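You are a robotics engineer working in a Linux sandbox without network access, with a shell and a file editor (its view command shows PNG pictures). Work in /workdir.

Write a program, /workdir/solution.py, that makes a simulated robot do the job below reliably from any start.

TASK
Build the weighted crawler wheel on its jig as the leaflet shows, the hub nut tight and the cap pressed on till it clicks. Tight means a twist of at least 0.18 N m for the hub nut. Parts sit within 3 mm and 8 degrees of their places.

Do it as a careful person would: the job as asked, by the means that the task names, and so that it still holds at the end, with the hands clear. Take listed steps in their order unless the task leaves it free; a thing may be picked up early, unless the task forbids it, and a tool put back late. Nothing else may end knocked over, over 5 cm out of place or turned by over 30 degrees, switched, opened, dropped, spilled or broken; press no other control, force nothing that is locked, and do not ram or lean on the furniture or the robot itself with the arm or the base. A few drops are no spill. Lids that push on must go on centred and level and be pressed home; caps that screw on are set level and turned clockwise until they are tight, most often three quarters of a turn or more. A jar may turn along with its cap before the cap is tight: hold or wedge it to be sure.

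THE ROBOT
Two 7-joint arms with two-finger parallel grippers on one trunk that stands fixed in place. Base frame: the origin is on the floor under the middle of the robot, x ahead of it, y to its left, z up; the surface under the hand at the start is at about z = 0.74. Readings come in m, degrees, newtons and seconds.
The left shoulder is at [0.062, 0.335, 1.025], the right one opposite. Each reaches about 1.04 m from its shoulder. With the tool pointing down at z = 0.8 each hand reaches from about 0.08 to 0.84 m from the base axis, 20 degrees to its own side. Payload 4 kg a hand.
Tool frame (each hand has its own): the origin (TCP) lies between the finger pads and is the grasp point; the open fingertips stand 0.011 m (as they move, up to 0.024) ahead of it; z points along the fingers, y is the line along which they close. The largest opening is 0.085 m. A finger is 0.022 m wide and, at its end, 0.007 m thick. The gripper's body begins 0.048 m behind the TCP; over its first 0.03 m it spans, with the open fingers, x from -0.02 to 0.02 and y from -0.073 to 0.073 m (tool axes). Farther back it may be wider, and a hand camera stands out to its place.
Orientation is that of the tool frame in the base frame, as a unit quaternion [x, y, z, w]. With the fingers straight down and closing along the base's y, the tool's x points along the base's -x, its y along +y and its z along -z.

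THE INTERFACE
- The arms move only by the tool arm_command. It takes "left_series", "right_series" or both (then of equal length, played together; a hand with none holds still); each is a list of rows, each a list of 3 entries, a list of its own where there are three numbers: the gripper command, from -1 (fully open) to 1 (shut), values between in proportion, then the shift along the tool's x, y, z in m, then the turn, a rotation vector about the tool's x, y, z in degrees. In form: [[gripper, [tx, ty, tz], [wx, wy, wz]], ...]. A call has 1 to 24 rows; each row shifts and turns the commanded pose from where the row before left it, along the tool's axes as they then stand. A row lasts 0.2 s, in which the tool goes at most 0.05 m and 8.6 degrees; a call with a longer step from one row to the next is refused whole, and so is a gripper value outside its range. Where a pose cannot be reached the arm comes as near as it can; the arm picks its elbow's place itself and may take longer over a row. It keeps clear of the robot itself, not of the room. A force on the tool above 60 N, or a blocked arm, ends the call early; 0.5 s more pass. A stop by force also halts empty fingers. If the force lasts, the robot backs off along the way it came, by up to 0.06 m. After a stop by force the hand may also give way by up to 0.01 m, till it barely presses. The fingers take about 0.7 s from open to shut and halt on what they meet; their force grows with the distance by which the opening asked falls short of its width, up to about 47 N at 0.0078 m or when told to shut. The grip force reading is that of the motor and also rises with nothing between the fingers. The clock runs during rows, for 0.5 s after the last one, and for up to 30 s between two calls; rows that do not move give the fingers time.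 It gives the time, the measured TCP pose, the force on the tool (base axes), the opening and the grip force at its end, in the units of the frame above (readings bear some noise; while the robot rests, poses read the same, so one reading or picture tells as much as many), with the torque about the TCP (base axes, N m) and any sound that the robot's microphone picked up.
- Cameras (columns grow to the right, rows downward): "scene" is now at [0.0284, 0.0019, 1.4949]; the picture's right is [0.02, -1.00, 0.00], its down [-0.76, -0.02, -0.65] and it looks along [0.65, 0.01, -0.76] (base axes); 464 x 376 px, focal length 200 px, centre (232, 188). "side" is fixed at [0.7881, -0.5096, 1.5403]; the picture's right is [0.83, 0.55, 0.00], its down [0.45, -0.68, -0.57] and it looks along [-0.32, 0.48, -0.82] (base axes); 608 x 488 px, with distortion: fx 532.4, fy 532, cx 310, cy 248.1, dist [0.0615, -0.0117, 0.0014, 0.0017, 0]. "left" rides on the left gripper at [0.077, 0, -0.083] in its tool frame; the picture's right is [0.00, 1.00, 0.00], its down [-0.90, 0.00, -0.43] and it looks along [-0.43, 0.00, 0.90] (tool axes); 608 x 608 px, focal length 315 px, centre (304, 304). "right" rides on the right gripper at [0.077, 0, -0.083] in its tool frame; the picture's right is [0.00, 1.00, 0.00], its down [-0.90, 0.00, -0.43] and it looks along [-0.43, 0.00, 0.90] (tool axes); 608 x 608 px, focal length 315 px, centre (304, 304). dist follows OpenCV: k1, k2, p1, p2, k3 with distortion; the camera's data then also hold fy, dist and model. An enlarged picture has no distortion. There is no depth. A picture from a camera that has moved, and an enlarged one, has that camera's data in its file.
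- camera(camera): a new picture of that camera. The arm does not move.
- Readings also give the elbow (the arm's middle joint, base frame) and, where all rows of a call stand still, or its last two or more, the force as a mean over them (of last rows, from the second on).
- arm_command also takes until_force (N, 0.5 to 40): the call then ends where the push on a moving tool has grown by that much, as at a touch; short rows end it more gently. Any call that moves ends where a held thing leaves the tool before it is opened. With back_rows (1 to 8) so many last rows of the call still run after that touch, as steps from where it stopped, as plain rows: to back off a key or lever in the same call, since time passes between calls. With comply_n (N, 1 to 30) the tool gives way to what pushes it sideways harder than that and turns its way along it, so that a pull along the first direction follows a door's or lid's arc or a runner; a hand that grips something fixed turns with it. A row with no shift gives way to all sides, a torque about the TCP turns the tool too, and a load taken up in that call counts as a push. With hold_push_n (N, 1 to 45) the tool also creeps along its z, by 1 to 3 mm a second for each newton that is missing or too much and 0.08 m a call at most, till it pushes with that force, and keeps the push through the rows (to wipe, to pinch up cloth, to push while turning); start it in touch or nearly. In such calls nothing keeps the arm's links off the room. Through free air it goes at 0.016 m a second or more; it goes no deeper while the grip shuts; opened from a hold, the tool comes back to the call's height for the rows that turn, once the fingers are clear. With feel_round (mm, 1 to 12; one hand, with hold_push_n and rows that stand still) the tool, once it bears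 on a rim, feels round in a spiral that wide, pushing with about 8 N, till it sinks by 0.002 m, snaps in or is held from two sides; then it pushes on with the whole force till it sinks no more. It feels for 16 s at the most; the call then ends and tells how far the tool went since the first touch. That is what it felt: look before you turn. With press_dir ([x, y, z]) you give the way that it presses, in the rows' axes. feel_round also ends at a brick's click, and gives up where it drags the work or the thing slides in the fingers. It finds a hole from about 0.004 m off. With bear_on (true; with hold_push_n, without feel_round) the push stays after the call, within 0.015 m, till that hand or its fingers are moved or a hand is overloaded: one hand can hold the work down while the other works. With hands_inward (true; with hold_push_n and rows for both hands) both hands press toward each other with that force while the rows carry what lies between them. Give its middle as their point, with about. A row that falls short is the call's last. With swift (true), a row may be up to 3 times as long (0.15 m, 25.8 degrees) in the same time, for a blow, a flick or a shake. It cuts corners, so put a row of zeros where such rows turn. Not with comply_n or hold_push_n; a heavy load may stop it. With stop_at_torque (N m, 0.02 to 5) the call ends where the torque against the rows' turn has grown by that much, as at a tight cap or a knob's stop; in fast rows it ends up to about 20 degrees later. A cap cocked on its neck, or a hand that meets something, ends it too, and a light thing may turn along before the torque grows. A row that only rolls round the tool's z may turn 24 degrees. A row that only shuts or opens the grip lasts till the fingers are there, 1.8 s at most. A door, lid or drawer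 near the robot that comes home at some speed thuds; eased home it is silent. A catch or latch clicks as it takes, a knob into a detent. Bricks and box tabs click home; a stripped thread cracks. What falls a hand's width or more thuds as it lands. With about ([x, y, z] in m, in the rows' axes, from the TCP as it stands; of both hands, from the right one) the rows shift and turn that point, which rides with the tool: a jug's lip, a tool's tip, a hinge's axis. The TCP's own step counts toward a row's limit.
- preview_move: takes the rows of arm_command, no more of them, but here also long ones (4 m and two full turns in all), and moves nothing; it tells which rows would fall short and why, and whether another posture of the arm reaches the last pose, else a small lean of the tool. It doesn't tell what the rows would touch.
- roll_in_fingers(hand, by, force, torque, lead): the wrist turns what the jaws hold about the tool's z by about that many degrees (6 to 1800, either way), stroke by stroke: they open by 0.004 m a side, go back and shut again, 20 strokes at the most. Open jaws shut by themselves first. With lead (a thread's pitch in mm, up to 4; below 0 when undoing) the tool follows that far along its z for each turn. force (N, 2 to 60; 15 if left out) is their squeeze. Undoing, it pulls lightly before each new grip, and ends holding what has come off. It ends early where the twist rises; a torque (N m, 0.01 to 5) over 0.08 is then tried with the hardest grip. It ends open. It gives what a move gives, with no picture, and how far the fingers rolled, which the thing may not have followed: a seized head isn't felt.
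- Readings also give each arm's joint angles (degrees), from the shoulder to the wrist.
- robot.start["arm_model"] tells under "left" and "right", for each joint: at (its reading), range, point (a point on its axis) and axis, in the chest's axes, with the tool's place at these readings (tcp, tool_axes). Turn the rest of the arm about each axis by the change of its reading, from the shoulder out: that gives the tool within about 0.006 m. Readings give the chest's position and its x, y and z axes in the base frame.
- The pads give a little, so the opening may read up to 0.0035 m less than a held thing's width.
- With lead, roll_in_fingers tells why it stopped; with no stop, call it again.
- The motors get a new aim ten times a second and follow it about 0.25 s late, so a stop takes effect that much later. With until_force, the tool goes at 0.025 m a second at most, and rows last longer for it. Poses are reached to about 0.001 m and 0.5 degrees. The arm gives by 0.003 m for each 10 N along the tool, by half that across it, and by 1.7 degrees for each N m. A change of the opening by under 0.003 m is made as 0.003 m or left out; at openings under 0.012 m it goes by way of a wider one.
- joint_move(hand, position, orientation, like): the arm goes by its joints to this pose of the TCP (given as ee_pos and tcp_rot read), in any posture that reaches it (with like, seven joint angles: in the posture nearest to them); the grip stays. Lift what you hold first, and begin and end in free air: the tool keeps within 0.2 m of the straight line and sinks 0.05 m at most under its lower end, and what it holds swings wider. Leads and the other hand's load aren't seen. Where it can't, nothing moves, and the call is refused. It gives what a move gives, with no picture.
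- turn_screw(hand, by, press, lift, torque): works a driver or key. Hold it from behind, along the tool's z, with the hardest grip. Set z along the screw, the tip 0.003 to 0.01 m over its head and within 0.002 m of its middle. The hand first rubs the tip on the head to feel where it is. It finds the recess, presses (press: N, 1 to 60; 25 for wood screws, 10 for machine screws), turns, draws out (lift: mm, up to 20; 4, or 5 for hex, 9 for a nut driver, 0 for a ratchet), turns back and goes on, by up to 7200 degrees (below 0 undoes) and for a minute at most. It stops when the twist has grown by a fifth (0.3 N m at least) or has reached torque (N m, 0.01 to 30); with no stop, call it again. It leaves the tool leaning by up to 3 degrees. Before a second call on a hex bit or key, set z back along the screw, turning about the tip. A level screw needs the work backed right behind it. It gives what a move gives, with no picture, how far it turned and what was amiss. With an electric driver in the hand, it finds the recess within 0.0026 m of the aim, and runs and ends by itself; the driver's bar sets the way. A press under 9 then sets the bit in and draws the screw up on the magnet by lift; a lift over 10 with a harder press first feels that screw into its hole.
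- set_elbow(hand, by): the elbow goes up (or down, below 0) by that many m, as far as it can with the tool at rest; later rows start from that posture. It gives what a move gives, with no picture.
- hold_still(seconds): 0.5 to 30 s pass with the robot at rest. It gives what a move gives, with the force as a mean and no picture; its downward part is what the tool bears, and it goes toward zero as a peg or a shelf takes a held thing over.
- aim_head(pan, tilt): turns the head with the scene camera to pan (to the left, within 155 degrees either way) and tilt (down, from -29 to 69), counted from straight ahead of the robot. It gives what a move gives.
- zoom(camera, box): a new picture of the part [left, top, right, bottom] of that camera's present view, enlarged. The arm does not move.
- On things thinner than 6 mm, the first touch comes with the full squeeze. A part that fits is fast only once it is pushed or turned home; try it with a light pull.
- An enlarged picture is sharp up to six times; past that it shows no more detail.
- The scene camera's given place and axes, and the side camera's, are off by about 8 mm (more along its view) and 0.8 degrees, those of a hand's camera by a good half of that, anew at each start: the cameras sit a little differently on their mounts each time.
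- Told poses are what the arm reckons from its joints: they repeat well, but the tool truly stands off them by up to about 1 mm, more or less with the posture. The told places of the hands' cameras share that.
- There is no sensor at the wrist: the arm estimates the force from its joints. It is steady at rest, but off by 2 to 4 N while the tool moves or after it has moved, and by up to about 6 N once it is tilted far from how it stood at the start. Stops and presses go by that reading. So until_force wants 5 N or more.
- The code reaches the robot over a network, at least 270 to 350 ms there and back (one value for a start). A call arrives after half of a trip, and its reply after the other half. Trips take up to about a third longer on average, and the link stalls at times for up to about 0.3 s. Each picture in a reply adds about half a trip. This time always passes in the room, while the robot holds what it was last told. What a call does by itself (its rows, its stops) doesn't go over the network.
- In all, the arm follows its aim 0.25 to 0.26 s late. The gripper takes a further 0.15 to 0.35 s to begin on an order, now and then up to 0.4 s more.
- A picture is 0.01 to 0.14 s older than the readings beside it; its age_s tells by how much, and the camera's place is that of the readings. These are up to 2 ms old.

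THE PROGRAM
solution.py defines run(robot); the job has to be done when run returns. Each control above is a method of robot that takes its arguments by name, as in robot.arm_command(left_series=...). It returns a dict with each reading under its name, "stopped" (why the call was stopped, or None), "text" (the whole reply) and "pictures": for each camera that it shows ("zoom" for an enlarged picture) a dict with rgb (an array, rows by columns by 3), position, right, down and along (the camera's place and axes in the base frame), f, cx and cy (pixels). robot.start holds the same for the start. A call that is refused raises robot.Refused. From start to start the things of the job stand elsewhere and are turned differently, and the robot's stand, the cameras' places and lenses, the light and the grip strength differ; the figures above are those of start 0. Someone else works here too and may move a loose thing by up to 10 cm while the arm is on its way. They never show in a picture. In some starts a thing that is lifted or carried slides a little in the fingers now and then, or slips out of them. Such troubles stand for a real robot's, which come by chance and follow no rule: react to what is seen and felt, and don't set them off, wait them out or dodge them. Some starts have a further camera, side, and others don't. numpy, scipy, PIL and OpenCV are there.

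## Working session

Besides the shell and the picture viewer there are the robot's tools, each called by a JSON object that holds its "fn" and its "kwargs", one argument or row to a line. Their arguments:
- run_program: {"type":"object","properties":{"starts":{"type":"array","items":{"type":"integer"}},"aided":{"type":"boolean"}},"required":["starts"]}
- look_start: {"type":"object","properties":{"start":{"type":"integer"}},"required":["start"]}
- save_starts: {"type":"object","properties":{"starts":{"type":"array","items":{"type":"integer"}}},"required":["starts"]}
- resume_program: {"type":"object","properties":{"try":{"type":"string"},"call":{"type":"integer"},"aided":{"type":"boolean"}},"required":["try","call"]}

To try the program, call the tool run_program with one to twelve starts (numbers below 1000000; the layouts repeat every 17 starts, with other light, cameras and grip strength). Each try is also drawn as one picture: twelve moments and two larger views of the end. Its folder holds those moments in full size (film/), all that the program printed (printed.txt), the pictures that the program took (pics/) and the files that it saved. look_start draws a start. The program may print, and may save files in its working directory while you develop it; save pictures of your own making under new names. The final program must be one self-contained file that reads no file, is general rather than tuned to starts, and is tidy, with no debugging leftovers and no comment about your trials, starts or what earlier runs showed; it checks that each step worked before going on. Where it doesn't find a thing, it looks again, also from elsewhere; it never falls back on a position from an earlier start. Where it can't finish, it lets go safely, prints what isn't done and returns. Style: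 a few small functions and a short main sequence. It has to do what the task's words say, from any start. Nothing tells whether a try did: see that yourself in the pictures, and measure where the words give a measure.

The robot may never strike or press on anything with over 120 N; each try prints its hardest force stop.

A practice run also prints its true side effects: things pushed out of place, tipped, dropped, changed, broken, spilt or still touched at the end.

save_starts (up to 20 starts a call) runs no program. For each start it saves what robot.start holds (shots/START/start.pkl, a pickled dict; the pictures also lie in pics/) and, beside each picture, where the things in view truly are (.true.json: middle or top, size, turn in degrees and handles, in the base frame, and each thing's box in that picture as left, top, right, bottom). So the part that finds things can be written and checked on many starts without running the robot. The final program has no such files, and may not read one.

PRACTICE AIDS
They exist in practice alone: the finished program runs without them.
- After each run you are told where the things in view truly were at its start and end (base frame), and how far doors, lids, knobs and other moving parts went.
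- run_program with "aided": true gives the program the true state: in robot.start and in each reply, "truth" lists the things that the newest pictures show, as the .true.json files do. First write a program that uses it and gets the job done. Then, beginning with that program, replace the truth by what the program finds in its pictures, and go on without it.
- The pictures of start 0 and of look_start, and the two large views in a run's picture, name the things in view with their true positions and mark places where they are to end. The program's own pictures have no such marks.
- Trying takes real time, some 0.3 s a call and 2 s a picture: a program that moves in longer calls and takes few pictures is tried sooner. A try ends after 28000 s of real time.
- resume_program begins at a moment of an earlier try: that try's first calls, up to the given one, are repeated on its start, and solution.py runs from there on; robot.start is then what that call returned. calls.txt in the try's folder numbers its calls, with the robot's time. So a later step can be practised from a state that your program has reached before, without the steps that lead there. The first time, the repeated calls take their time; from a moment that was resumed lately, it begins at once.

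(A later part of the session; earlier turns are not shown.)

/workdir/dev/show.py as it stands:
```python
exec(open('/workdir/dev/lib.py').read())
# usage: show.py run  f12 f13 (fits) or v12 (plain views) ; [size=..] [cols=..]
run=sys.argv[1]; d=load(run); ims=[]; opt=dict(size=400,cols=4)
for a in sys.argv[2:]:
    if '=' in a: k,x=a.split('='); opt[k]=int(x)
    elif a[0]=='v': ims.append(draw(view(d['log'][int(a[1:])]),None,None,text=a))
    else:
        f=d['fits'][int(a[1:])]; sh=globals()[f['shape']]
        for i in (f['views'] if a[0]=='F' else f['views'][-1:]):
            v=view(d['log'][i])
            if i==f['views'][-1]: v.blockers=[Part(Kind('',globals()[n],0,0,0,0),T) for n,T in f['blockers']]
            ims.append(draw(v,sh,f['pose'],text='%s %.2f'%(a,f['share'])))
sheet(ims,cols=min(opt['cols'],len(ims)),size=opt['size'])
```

```bash
cd /workdir; tail -12 runs/009_start14/trace.txt | cut -c1-200; echo ======; grep -v "^left\|^right\|^chest\|^head\|^t:\|^$" runs/009_start25/trace.txt | grep -v "inspect\| pick \|grip\|'until_force': 12" | sed 's/  */ /g; s/(left hand).*far along as the tool got//' | cut -c1-170
```

```text
right_opening: 0.0172
right_finger_force: 0.0
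right_joint angles: [18.2, -7.9, 8.4, 116.8, 1.5, 71.0, 118.5]
right_elbow: [0.008, -0.353, 1.442]
left joints allow a turn about the tool's z of: [80.0, -350.0]
chest position: [-0.0009, -0.0001, 1.0247]
chest axes: [[1.0, 0.0, 0.0009], [0.0, 1.0, 0.0001], [-0.0009, -0.0001, 1.0]]
head pan, tilt: [0.0, 50.0]
heard: snap
     [l t=856] grip 19.0   F [ 0.3  0.8 -0.2] p [614.5 155.5 846.3] w 19.2
   fit#65 release CAP v[131] share 0.86 at [614.84 155.02 824.23] tilt 0.1 d [ 0.77 -0.3  -0.01] r [ 0.05  0.1  -0.  ]
max left elbow y [0.3829, 80.8] cpu 65
======
tyre 0.90, er rim 0.83, er rim 0.79, k ring 0.69, weight 0.74, ub nut 0.65, ub cap 0.64, washer 0.58, weight 0.57, weight 0.57, weight 0.56,
PICK inner rim left t=167 cost 0.0 lean 0/0/0 held [ 0. -0. 43.47] stretch 531/671 roll 160/115 goal [0. 0. 0.]
 fit#2 check_load INNER v[30] share 0.74 at [664.66 103.15 832.37] tilt 0.2 d [ 0.5 -0.37 -0.04] r [-0.38 -0.01 -0.02]
 fit#3 check_jig PEG v[31] share 0.95 at [665.32 55.18 763.54] tilt 0.0 d [ 0.12 -0.05 0. ] r [ 0. -0. 0.]
 fit#4 check_load INNER v[32] share 0.75 at [665.62 54.93 811.66] tilt 0.3 d [ 0.05 -0. -0.2 ] r [ 0.03 0.31 -0.04]
 [l t=190] {'until_force': 8} F [-0.7 2.1 2.1] p [664.9 55.2 798.7] w 16.8
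 GAP -0.58
 fit#5 release INNER v[33] share 0.65 at [665.61 55.54 788.67] tilt 0.2 d [ 0.29 0.36 -0.88] r [-0.08 0.15 -0.03]
PICK brass weight left t=207 cost 0.9 lean 0/0/0 held [ 0. 0. 36.] stretch 631/688 roll 109/204 goal [19. 0. 6.]
 fit#8 check_load WEIGHT v[39] share 0.79 at [684.25 55.92 815.3 ] tilt 1.2 d [ 0.13 -0.22 -0.09] r [-1.21 -0. 0. ]
 fit#9 check_jig INNER v[40] share 0.73 at [665.59 55.15 789.54] tilt 0.0 d [ 0.38 -0.07 0. ] r [ 0. -0. 0.04]
 fit#10 check_load WEIGHT v[41] share 0.75 at [684.59 54.84 795.07] tilt 0.1 d [-0.02 0. 0.03] r [-0.02 0.03 -0. ]
 [l t=232] {'until_force': 8} F [0.6 0.6 0. ] p [683.9 54.4 796. ] w 11.6
 GAP -1.97
 fit#11 release WEIGHT v[42] share 0.87 at [684.46 55.24 771.94] tilt 0.4 d [-0.13 0.12 -1.1 ] r [-0.29 -0.29 0. ]
PICK brass weight right t=258 cost 1.2 lean 0/0/0 held [ 0. -0. 36.] stretch 651/708 roll 161/146 goal [-19. 0. 6.]
 fit#14 check_load WEIGHT v[48] share 0.67 at [645.06 56.07 815.51] tilt 0.4 d [-0.09 -0.14 0.3 ] r [-0.24 0.32 0. ]
 fit#15 check_jig INNER v[49] share 0.67 at [665.59 55.2 789.97] tilt 0.0 d [ 0.16 -0.09 -0.01] r [0. 0. 0.02]
 fit#16 check_load WEIGHT v[50] share 0.51 at [647.46 54.21 795.21] tilt 0.6 d [ 0.01 0.01 -0.03] r [-0.14 0.09 0. ]
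 [r t=282] {'until_force': 8} F [-0.3 -1.6 -1.5] p [646.5 55.3 795.9] w 12.0
 GAP -2.84
 fit#17 release WEIGHT v[51] share 0.37 at [646.89 55.73 772.76] tilt 0.8 d [ 0.29 0.52 -0.71] r [-0.1 0.76 0. ]
PICK brass weight right t=301 cost 1.8 lean 0/0/0 held [ 6. -0. 36.] stretch 702/709 roll 149/209 goal [ 0. -19. 6.]
 fit#20 check_load WEIGHT v[57] share 0.77 at [666.27 36.21 816.9 ] tilt 0.9 d [-0.52 -0.18 -0.07] r [-0.77 -0.18 -0. ]
 fit#21 check_jig INNER v[58] share 0.68 at [665.77 55.31 789.97] tilt 0.0 d [ 0.34 0.02 -0.01] r [-0. -0. -0.01]
 fit#22 check_load WEIGHT v[59] share 0.75 at [665.13 36.34 794.99] tilt 0.2 d [ 0.02 0.01 -0.03] r [-0.05 -0. -0. ]
 [r t=326] {'until_force': 8} F [-0.5 -0.8 -0.5] p [663. 30.6 795.8] w 11.6
 GAP -2.56
 fit#23 release WEIGHT v[60] share 0.64 at [665.47 36.36 773.66] tilt 3.8 d [-0.3 0.05 0.18] r [-3.34 1.84 0. ]
PICK brass weight left t=353 cost 1.3 lean 0/0/0 held [ 0. -0. 36.] stretch 708/663 roll 120/113 goal [ 0. 19. 6.]
 fit#26 check_load WEIGHT v[66] share 0.83 at [666.37 73.36 819.41] tilt 0.4 d [ 1.4 -0.29 -2.4 ] r [-0.32 0.26 0. ]
 fit#27 check_jig INNER v[67] share 0.69 at [665.64 55.12 789.54] tilt 0.0 d [ 0.44 -0.1 -0. ] r [-0. 0.01 -0.05]
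 fit#28 check_load WEIGHT v[68] share 0.55 at [665.95 73.92 794.8 ] tilt 0.1 d [ 0.28 -0.03 -0.4 ] r [ 0.12 -0.04 0. ]
 [l t=374] {'until_force': 8} F [ 1.6 -0.4 1.8] p [664.9 75. 794.4] w 12.0
 GAP -0.85
 fit#29 release WEIGHT v[69] share 0.51 at [665.81 73.89 773.27] tilt 0.5 d [ 0.14 -0.23 0.23] r [ 0.51 -0.17 0. ]
PICK lock ring left t=390 cost 2.3 lean 16/16/16 held [-1.66 0. 24.96] stretch 702/684 roll 134/72 goal [ 0. 0. 14.]
 fit#32 check_load RING v[75] share 0.84 at [686.89 91.62 865.3 ] tilt 0.1 d [-0.32 -0.34 1.37] r [-0.19 -0.13 -0.06]
 fit#33 check_jig INNER v[76] share 0.84 at [665.05 55.2 789.53] tilt 0.0 d [-0.16 -0.03 -0.01] r [ 0.01 -0. -0.09]
 fit#34 check_load RING v[77] share 0.84 at [664.35 55.82 843.39] tilt 0.3 d [-0.01 0. 0.06] r [ 0.02 -0.1 0.01]
 [l t=416] {'until_force': 8} F [-2.1 1.5 3.1] p [668.2 59.4 795.7] w 58.8
 [l t=417] {'until_force': 8} F [-1.7 1.4 3.5] p [668.3 59.4 795.7] w 58.8
 GAP -0.22
 fit#35 release RING v[78] share 0.68 at [665.73 55.27 777.7 ] tilt 1.0 d [0.68 0.06 0.67] r [ 0.79 -0.68 0. ]
PICK tyre left t=432 cost 0.9 lean 0/0/0 held [ 0. -41. 55.04] stretch 650/641 roll 50/52 goal [0. 0. 4.]
 fit#38 check_load TYRE v[84] share 0.78 at [722.72 87.6 879.29] tilt 0.5 d [ 0.73 -0.66 0.11] r [ 0.66 -0.53 -0. ]
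 fit#39 check_jig STUD v[85] share 0.93 at [665.2 55.15 815.04] tilt 0.0 d [-0.01 -0.07 -0. ] r [0. 0. 0.]
 fit#40 check_load TYRE v[86] share 0.81 at [665.35 54.72 859.07] tilt 0.1 d [-0.02 -0. -0. ] r [-0.05 -0. -0.01]
 [l t=458] {'until_force': 8} F [ 0.8 -0.1 -0.7] p [644.7 91.1 824.2] w 24.8
 [l t=460] {'until_force': 8} F [ 0.4 -0.4 -0.6] p [644.2 91.2 814.7] w 24.8
 GAP -0.92
 fit#41 release TYRE v[87] share 0.89 at [664.53 55.83 781.16] tilt 0.1 d [-0.66 0.68 -0.88] r [ 0.06 -0.1 0. ]
PICK outer rim right t=492 cost 1.7 lean 8/7/8 held [ 1.19 0. 32.77] stretch 512/693 roll 114/47 goal [ 0. 0. 29.]
 fit#45 check_load OUTER v[96] share 0.80 at [676.75 100.04 867.61] tilt 0.6 d [ 0.11 -0.18 0.14] r [-0.12 -0.54 0.01]
 fit#46 check_jig STUD v[97] share 0.71 at [665.68 55.36 815.48] tilt 0.0 d [ 0.25 0.07 -0. ] r [0. 0. 0.]
 fit#47 check_load OUTER v[98] share 0.76 at [666.95 56.95 848.79] tilt 0.4 d [ 0.05 -0. -0.06] r [-0.01 0.06 0. ]
 [r t=524] {'until_force': 8} F [-0.3 -1.9 0.6] p [664.4 52. 815.5] w 19.6
 GAP -2.72
 fit#48 release OUTER v[99] share 0.87 at [665.57 54.82 794.63] tilt 0.3 d [-0.1 -0.54 -1.85] r [0.23 0.11 0. ]
PICK hub washer left t=554 cost 1.8 lean 0/1/0 held [ 0. -0. 25.83] stretch 575/675 roll 150/55 goal [ 0. 0. 44.]
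 fit#51 check_load WASHER v[105] share 0.70 at [665.41 54.57 861.39] tilt 0.8 d [-0.08 -0.33 0.13] r [-0.32 0.75 0. ]
 fit#52 check_jig STUD v[106] share 0.74 at [665.59 54.71 815.04] tilt 0.0 d [ 0.38 -0.51 0. ] r [0. 0. 0.]
 fit#53 check_load WASHER v[107] share 0.63 at [665.44 54.88 840.47] tilt 0.3 d [ 0.01 -0. -0.07] r [-0.02 -0.27 0. ]
 [l t=576] {'until_force': 8} F [-0.9 0.4 2. ] p [664.8 54.1 825.8] w 19.2
 GAP -0.13
 fit#54 release WASHER v[108] share 0.83 at [665.68 54.82 803.08] tilt 0.3 d [ 0.1 0.1 -0.46] r [ 0.23 -0.16 -0. ]
PICK hub nut left t=589 cost 1.5 lean 0/1/0 held [ 0. -0. 27.03] stretch 698/676 roll 81/55 goal [ 0. 0. 51.]
 fit#57 check_load NUT v[114] share 0.84 at [666.05 55.14 866.13] tilt 1.1 d [ 0.83 -0.34 -2. ] r [ 0.91 0.34 -0. ]
 fit#58 check_jig STUD v[115] share 0.71 at [665.67 54.77 815.04] tilt 0.0 d [ 0.46 -0.46 0. ] r [ 0. 0. -0.]
 fit#59 check_load NUT v[116] share 0.89 at [665.29 55.45 843.15] tilt 1.1 d [ 0.3 0. -0.37] r [0.13 1.08 0. ]
 [l t=611] {'until_force': 8} stopped in row 10  F [-0.1 0.9 -0.4] p [665.5 54. 836.9] w 26.0
 GAP 5.17
fingers rolled: 760.0
strokes: 5
 [l t=673] roll ['fingers rolled: 760.0'] F [ 0.8 -0.4 0.1] p [664.4 52.5 839.4] w 38.4
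 fit#60 release NUT v[119] share 0.79 at [665.92 54.59 815.01] tilt 0.8 d [ 0.25 -0.18 2.47] r [ 0.61 0.54 -0. ]
PICK hub cap right t=744 cost 3.2 lean 8/8/8 held [ 0.49 0. 27.98] stretch 696/697 roll 246/46 goal [ 0. 0. 62.]
 fit#63 check_load CAP v[125] share 0.69 at [665.87 55.41 864.98] tilt 0.2 d [ 0.23 -0.2 -0.09] r [-0.04 0.36 0.01]
 fit#64 check_jig STUD v[126] share 0.52 at [665.63 54.19 815.47] tilt 0.0 d [ 0.2 -1.1 -0.01] r [0. 0. 0.]
 fit#65 check_load CAP v[127] share 0.62 at [665.33 54.68 843.25] tilt 0.4 d [-0.33 -0.02 0.38] r [ 0.17 -0.38 -0.02]
 [r t=770] {'until_force': 8} F [-1.5 -3.1 3.5] p [664.6 50.8 847.3] w 14.0
 GAP 0.78
 [r t=772] {'hold_push_n': 30} F [ -9.3 -10.2 27.9] p [665.6 52.1 847. ] w 14.0
 fit#66 release CAP v[129] share 0.10 at [666.24 53.94 825.81] tilt 10.2 d [ 0.62 -0.26 1.33] r [ 9.77 -3.05 -0.04]
max left elbow y [0.446, 1.1] cpu 65
```

```bash
cd /workdir; python3 dev/show.py 009_start14 f11 f17 f47 f51 v118 v119 v120 f59 f64 v130 f65 v132 size=400
```

```text
(no output)
```

View /tmp/m.png

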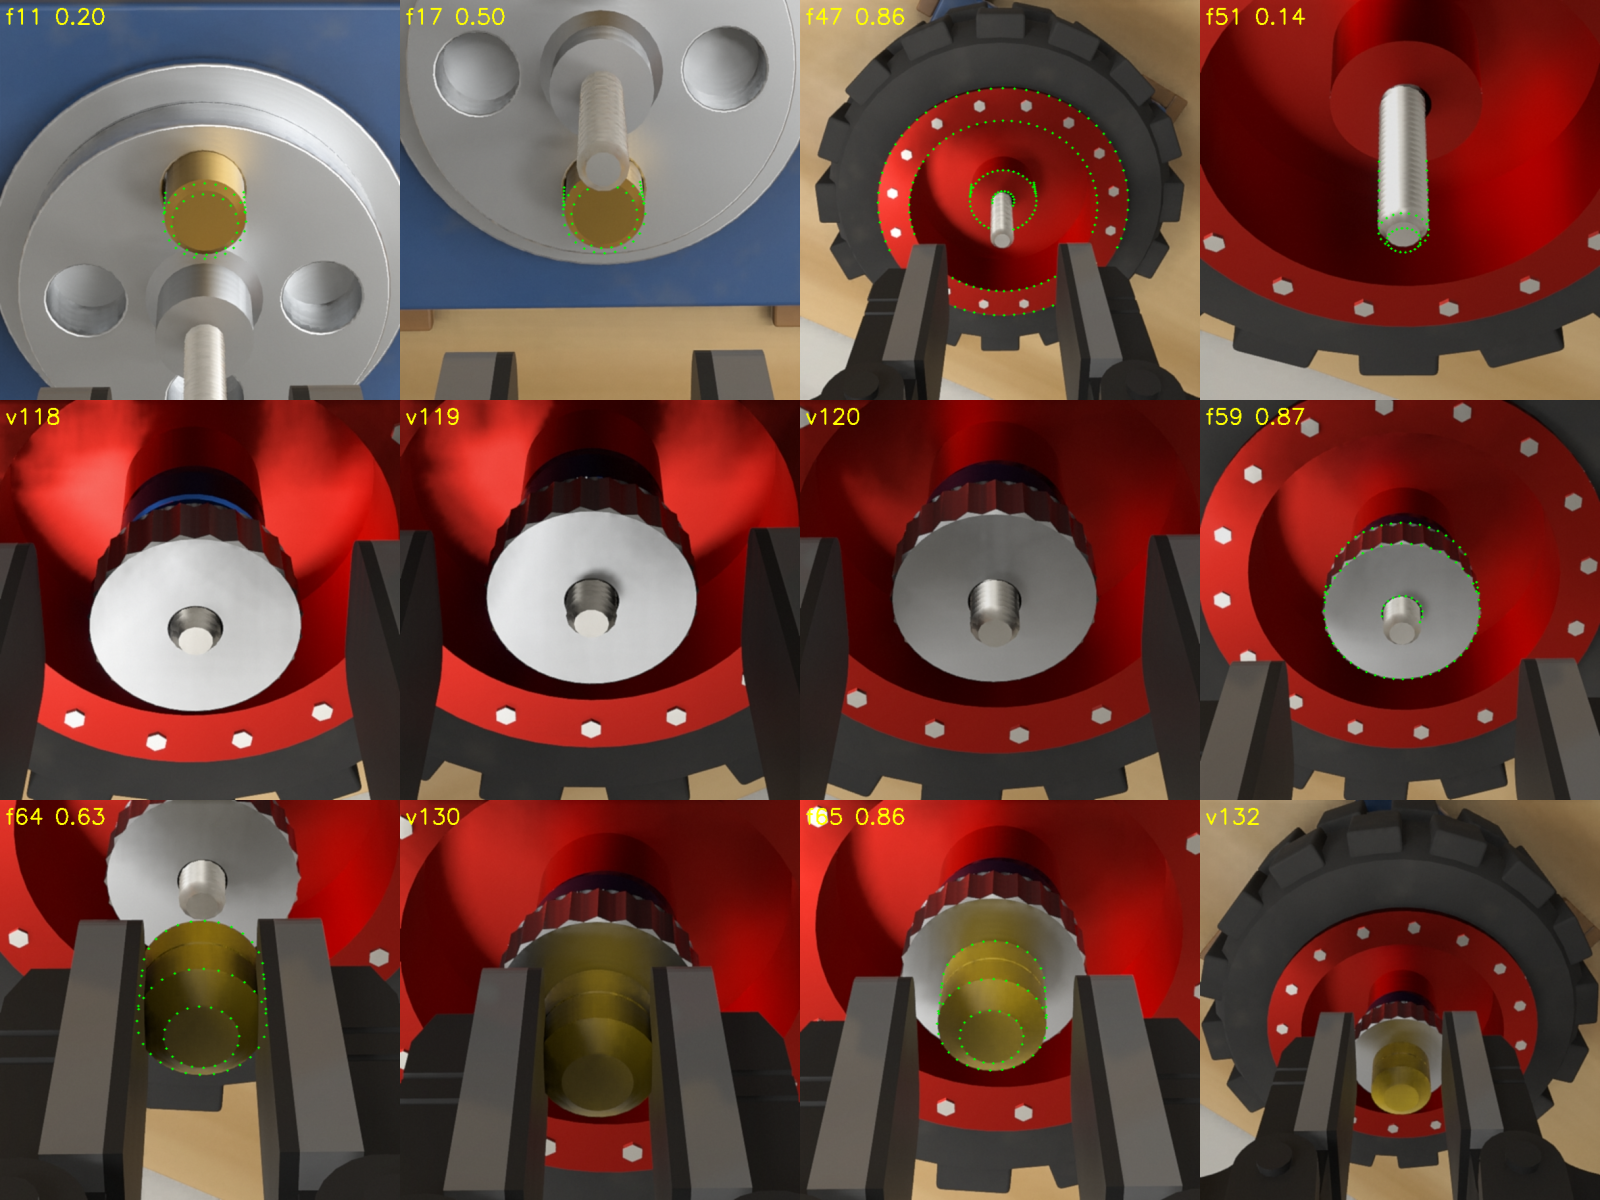

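```bash
cd /workdir; grep -n "roll " runs/009_start25/trace.txt | tail -3 | cut -c1-400; python3 dev/show.py 009_start14 f8 f14 f44 f46 size=400; cp /tmp/m.png /tmp/a.png;  python3 dev/show.py 009_start25 f26 f57 v117 v118 size=400; python3 -c "
from PIL import Image; import numpy as np
Image.fromarray(np.vstack([np.array(Image.open(f)) for f in ('/tmp/a.png','/tmp/m.png')])).save('/tmp/m.png')"
```

```text
158:     [l t=673] roll  ['fingers rolled: 760.0'] F [ 0.8 -0.4  0.1] p [664.4  52.5 839.4] w 38.4
160:     [l t=720] roll the grip shut on nothing ['fingers rolled: 370.0'] F [ 0.3 -0.1  0. ] p [664.3  52.  846.9] w 0.0
164:PICK hub cap right t=744 cost 3.2 lean 8/8/8 held [ 0.49  0.   27.98] stretch 696/697 roll 246/46 goal [ 0.  0. 62.]
```

View /tmp/m.png

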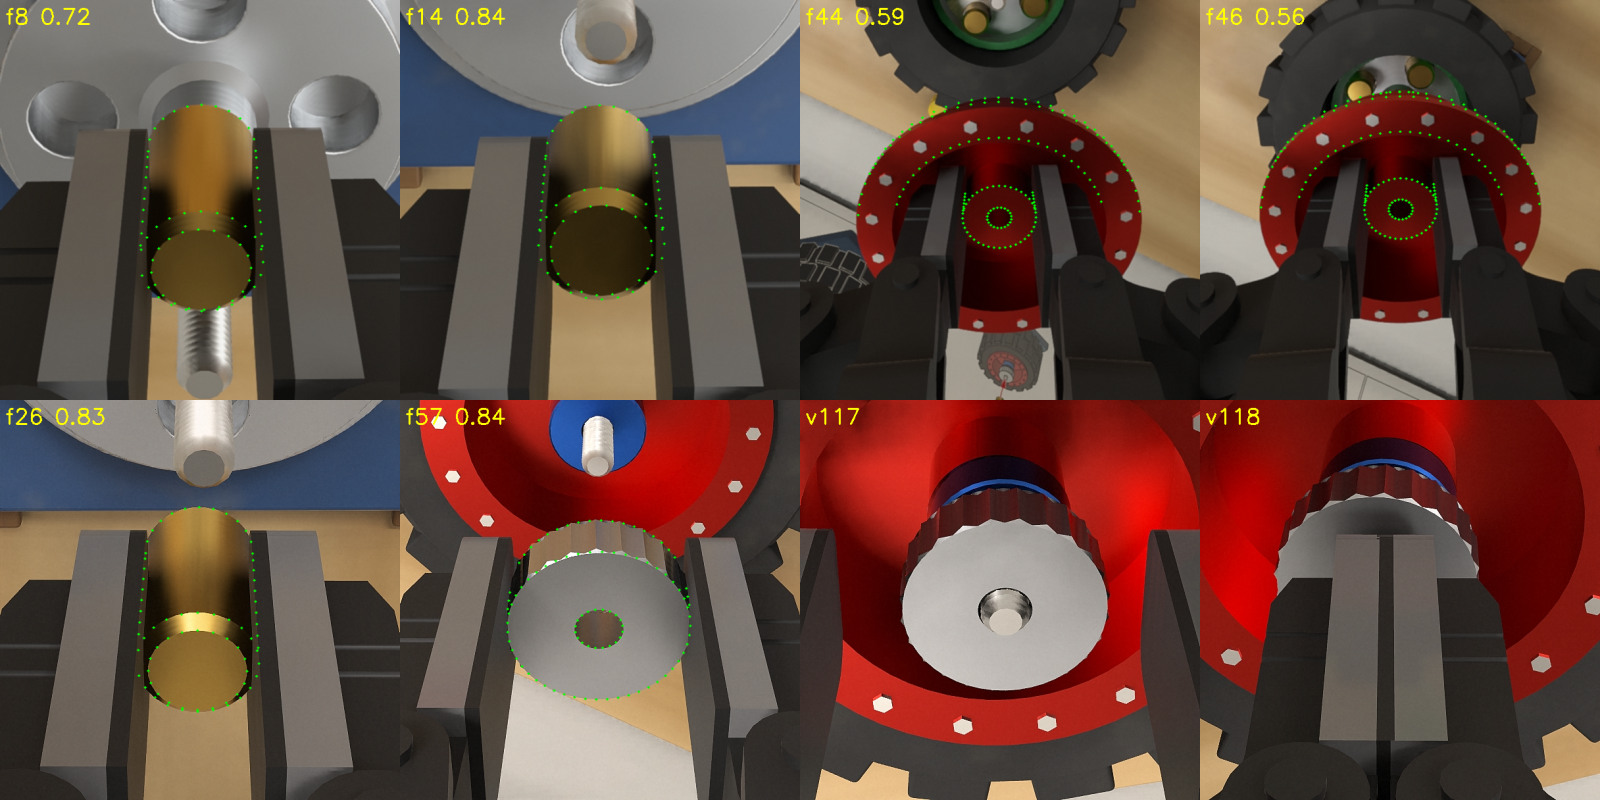

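```bash
cd /workdir && ls && wc -l src/*.py dev/*.py && cat src/a_geom.py src/b_shapes.py
```

```text
__pycache__
dev
pics
runs
shots
solution.py
src
start0
   72 src/a_geom.py
  109 src/b_shapes.py
  180 src/c_vision.py
  134 src/d_hand.py
  107 src/e_bench.py
  121 src/f_scene.py
   85 src/g_plan.py
  184 src/h_work.py
   47 dev/ba.py
   47 dev/base.py
   22 dev/collect.py
   88 dev/fit0.py
   34 dev/lib.py
   33 dev/main1.py
   10 dev/mont.py
   66 dev/motion0.py
   13 dev/peg.py
   31 dev/plantest.py
   13 dev/show.py
   64 dev/trace.py
 1460 total
import collections
import functools
import itertools

import cv2
import numpy as np
from numpy.linalg import inv, norm
from scipy.optimize import least_squares
from scipy.spatial.transform import Rotation

# ---------------------------------------------------------------- poses (4 x 4 matrices; mm and degrees)

UP = np.array([0., 0., 1.])


def shift(x=0., y=0., z=0.):
    T = np.eye(4)
    T[:3, 3] = x, y, z
    return T


def turn(x=0., y=0., z=0.):
    T = np.eye(4)
    T[:3, :3] = Rotation.from_rotvec([x, y, z], degrees=True).as_matrix()
    return T


def apply(T, points):
    """Points moved by a pose, or by each of a stack of poses."""
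    return np.asarray(points, float) @ np.swapaxes(T[..., :3, :3], -1, -2) + (T[..., None, :3, 3] if T.ndim > 2 else T[:3, 3])


def placed(T, position):
    """T's orientation at another position."""
    return shift(*(position - T[:3, 3])) @ T


def rotvec(T):
    return Rotation.from_matrix(T[:3, :3]).as_rotvec(degrees=True)


def unit(v):
    return v / np.maximum(norm(v, axis=-1, keepdims=True), 1e-12)


def dot(a, b):
    return (a * b).sum(-1)


def angle(a, b):
    return np.degrees(np.arctan2(norm(np.cross(a, b), axis=-1), dot(a, b)))


def swing(a, b):
    """Rotation vector of the shortest turn from direction a to direction b."""
    return unit(np.cross(a, b)) * angle(a, b)


def tilt_of(T):
    return angle(T[:3, 2], UP)


def heading(v):
    return np.degrees(np.arctan2(v[1], v[0]))


def wrap(degrees, period=360):
    return (degrees + period / 2) % period - period / 2


DOWN = turn(y=180)
MOUNT = shift(77, 0, -83) @ turn(y=-25.47) @ turn(z=90)


# ---------------------------------------------------------------- shapes

def circle(r, z, x=0., y=0.):
    """Points and tangents of a level circle."""
    a = np.linspace(0, 2 * np.pi, int(np.clip(4 * r, 20, 72)), endpoint=False)
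    return np.c_[x + r * np.cos(a), y + r * np.sin(a), z + 0 * a, -np.sin(a), np.cos(a), 0 * a]


def line(a, b, count):
    return np.c_[np.linspace(a, b, count + 2)[1:-1], np.tile(unit(np.subtract(b, a, dtype=float)), (count, 1))]


def sight_lines(points, eye):
    return points[:, None] + unit(eye - points)[:, None] * np.geomspace(0.3, 90, 48)[:, None]


class Round:
    """A turned part, given by its (radius, height) profile. Its origin is the middle of its underside."""

    def __init__(self, profile, circles=None, sides=True):
        self.radius, self.height = np.max(profile, axis=0)
        self.middle = UP * (self.height + min(z for _, z in profile)) / 2
        self.circles = np.vstack([circle(*c) for c in circles or [p for p in profile if p[0]]])
        self.sides = [(a[0], a[1], b[1]) for a, b in zip(profile, profile[1:]) if sides and a[0] == b[0] and b[1] - a[1] > 5]
        self.hull = np.vstack([circle(*p)[:, :3] for p in profile if p[0]])
        solid = cv2.fillPoly(np.zeros((800, 600), 'u1'), [np.round(np.multiply(profile, 10) + [0, 50]).astype('i4')], 1)
        self.depths = (cv2.distanceTransform(1 - solid, cv2.DIST_L2, 0) - cv2.distanceTransform(solid, cv2.DIST_L2, 0)) / 10
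        z, r = np.nonzero(self.depths < -1)
        k = np.arange(200)
        z, r = z[k * len(z) // 200] / 10 - 5, r[k * len(r) // 200] / 10
        self.inside = np.c_[r * np.cos(2.4 * k), r * np.sin(2.4 * k), z]

    def distance(self, points):
        """How far points of the part's frame are from its surface; below zero inside it."""
        r, z = np.hypot(points[..., 0], points[..., 1]), points[..., 2]
        near_r, near_z = np.minimum(r, self.radius + 4), np.clip(z, -4, self.height + 4)
        depth = self.depths[(near_z * 10 + 50.5).astype(int), (near_r * 10 + 0.5).astype(int)]
        return depth + np.hypot(r - near_r, z - near_z)

    def edges(self, eye):
        """Points and tangents of the edges that an eye sees (all in the part's frame)."""
        edges = [self.circles]
        for (r, low, high), side in itertools.product(self.sides, (1, -1)):
            if norm(eye[:2]) > 0.15 * abs(eye[2]) + r:
                a = np.arctan2(eye[1], eye[0]) + side * np.arccos(r / norm(eye[:2]))
                x, y = r * np.cos(a), r * np.sin(a)
                edges.append(line((x, y, low), (x, y, high), int((high - low) / 2)))
        edges = np.vstack(edges)
        return edges[self.distance(sight_lines(edges[:, :3], eye)).min(1) > -0.15]


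class Square:
    """A level square, centred on its origin."""

    def __init__(self, side):
        self.radius, self.middle = side / 2, np.zeros(3)
        self.corners = side / 2 * np.array([[1, 1, 0], [-1, 1, 0], [-1, -1, 0], [1, -1, 0]])

    def edges(self, eye):
        return np.vstack([line(a, b, 10) for a, b in zip(self.corners, np.roll(self.corners, 1, axis=0))])


PEG = Square(9.27)
POCKETS = [(19, 0), (0, 19), (-19, 0), (0, -19)]
INNER = Round([(0, 0), (36, 0), (36, 3.7), (30, 4), (30, 13.7), (29.6, 14), (9.5, 14), (7.5, 16), (7.5, 27), (3, 27),
               (3, 65.5), (2, 67), (0, 67)],
              [(36, 0.3), (35.8, 3.8), (30, 4), (29.8, 13.9), (9.5, 14), (7.5, 16), (7.5, 27), (2, 67)]
              + [(6.55, 13.85, x, y) for x, y in POCKETS])
WEIGHT = Round([(0, 0), (4.8, 0), (6, 1.2), (6, 20.8), (4.8, 22), (0, 22)])
RING = Round([(26, 0), (29.2, 0), (29.7, 0.5), (29.7, 13.5), (29.2, 14), (26, 14)],
             [(26, 0.3), (29.65, 0.4), (29.7, 13.5), (29.2, 14), (26, 14)])
TYRE = Round([(33, 0), (47, 0), (54, 3), (54, 40), (47, 44), (30.3, 44), (30.3, 3)], [(30.3, 44), (47, 44), (30.3, 3)], False)
OUTER = Round([(3.3, 0), (28, 0), (29.8, 2), (29.8, 19), (36, 19), (36, 22), (27.1, 22), (27.1, 3), (10, 3), (10, 15), (3.3, 15)],
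              [(29.8, 2), (36, 19), (36, 22), (27.1, 22), (10, 15), (3.3, 15)])
WASHER = Round([(3.3, 0), (9.55, 0), (9.95, 0.4), (9.95, 6.6), (9.55, 7), (3.3, 7)])
NUT = Round([(3.3, 0), (7, 0), (7, 3), (12.8, 3), (12.8, 10.8), (12.6, 11), (3.3, 11)], [(12.6, 11), (3.3, 11), (12.7, 3.2), (3.3, 0)])
CAP = Round([(3.1, 0), (7, 0), (7, 9.5), (4, 12), (0, 12), (0, 6), (3.1, 6)], [(3.1, 0), (7, 0), (7, 9.5), (4, 12)])

STUD = Round([(0, 51), (3, 51), (3, 65.5), (2, 67), (0, 67)], [(2, 67), (3, 65.5)])


class Kind:
    """A sort of part: its shape and colour, and how it is gripped.

    tints: the ranges of its red, green / red and blue / red. The fingers close on a width, between the two heights of
    band, with their tips no lower than floor; on a wall, that far from the part's axis. symmetry: the turn about its
    axis after which it fits its seat again. Parts that roll may be found lying on their side."""

    def __init__(self, name, shape, tints, width, band, floor, wall=0., gap=12., squeeze=9., symmetry=15, rolls=False, count=1):
        self.name, self.shape, self.tints, self.width, self.band, self.floor = name, shape, np.array(tints), width, band, floor
        self.wall, self.gap, self.squeeze, self.symmetry, self.rolls, self.count = wall, gap, squeeze, symmetry, rolls, count

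    def coloured_like(self, rgb):
        tint = np.r_[rgb[0], rgb[1:] / rgb[0]]
        return bool(np.all((self.tints[:, 0] <= tint) & (tint <= self.tints[:, 1])))


GREY = [(0.85, 1.2), (0.7, 1.3)]
INNER_RIM = Kind('inner rim', INNER, [(60, 300)] + GREY, 15, (16, 27), 19, symmetry=90)
BRASS_WEIGHT = Kind('brass weight', WEIGHT, [(50, 300), (0.55, 1.06), (0.1, 1.02)], 12, (1.2, 20.8), 11.5, rolls=True, count=4)
LOCK_RING = Kind('lock ring', RING, [(0, 300), (1.25, 5), (0.5, 2)], 59.4, (0.5, 13.5), 3, squeeze=6)
CRAWLER_TYRE = Kind('tyre', TYRE, [(0, 110), (0.75, 1.3), (0.6, 1.4)], 25.5, (3, 41), 31, wall=41, gap=9)
OUTER_RIM = Kind('outer rim', OUTER, [(40, 300), (0, 0.58), (0, 0.58)], 20, (3, 15), 7, gap=6)
HUB_WASHER = Kind('hub washer', WASHER, [(0, 150), (1.3, 5), (2.2, 12)], 19.9, (0.4, 6.6), 1.5)
HUB_NUT = Kind('hub nut', NUT, [(50, 300)] + GREY, 25.6, (3, 11), 3)
HUB_CAP = Kind('hub cap', CAP, [(70, 300), (0.76, 1.06), (0.05, 0.48)], 14, (0, 9.5), 2, rolls=True)
LARGE_KINDS, SMALL_KINDS = [CRAWLER_TYRE, OUTER_RIM, LOCK_RING, INNER_RIM], [HUB_NUT, HUB_WASHER, HUB_CAP, BRASS_WEIGHT]
```

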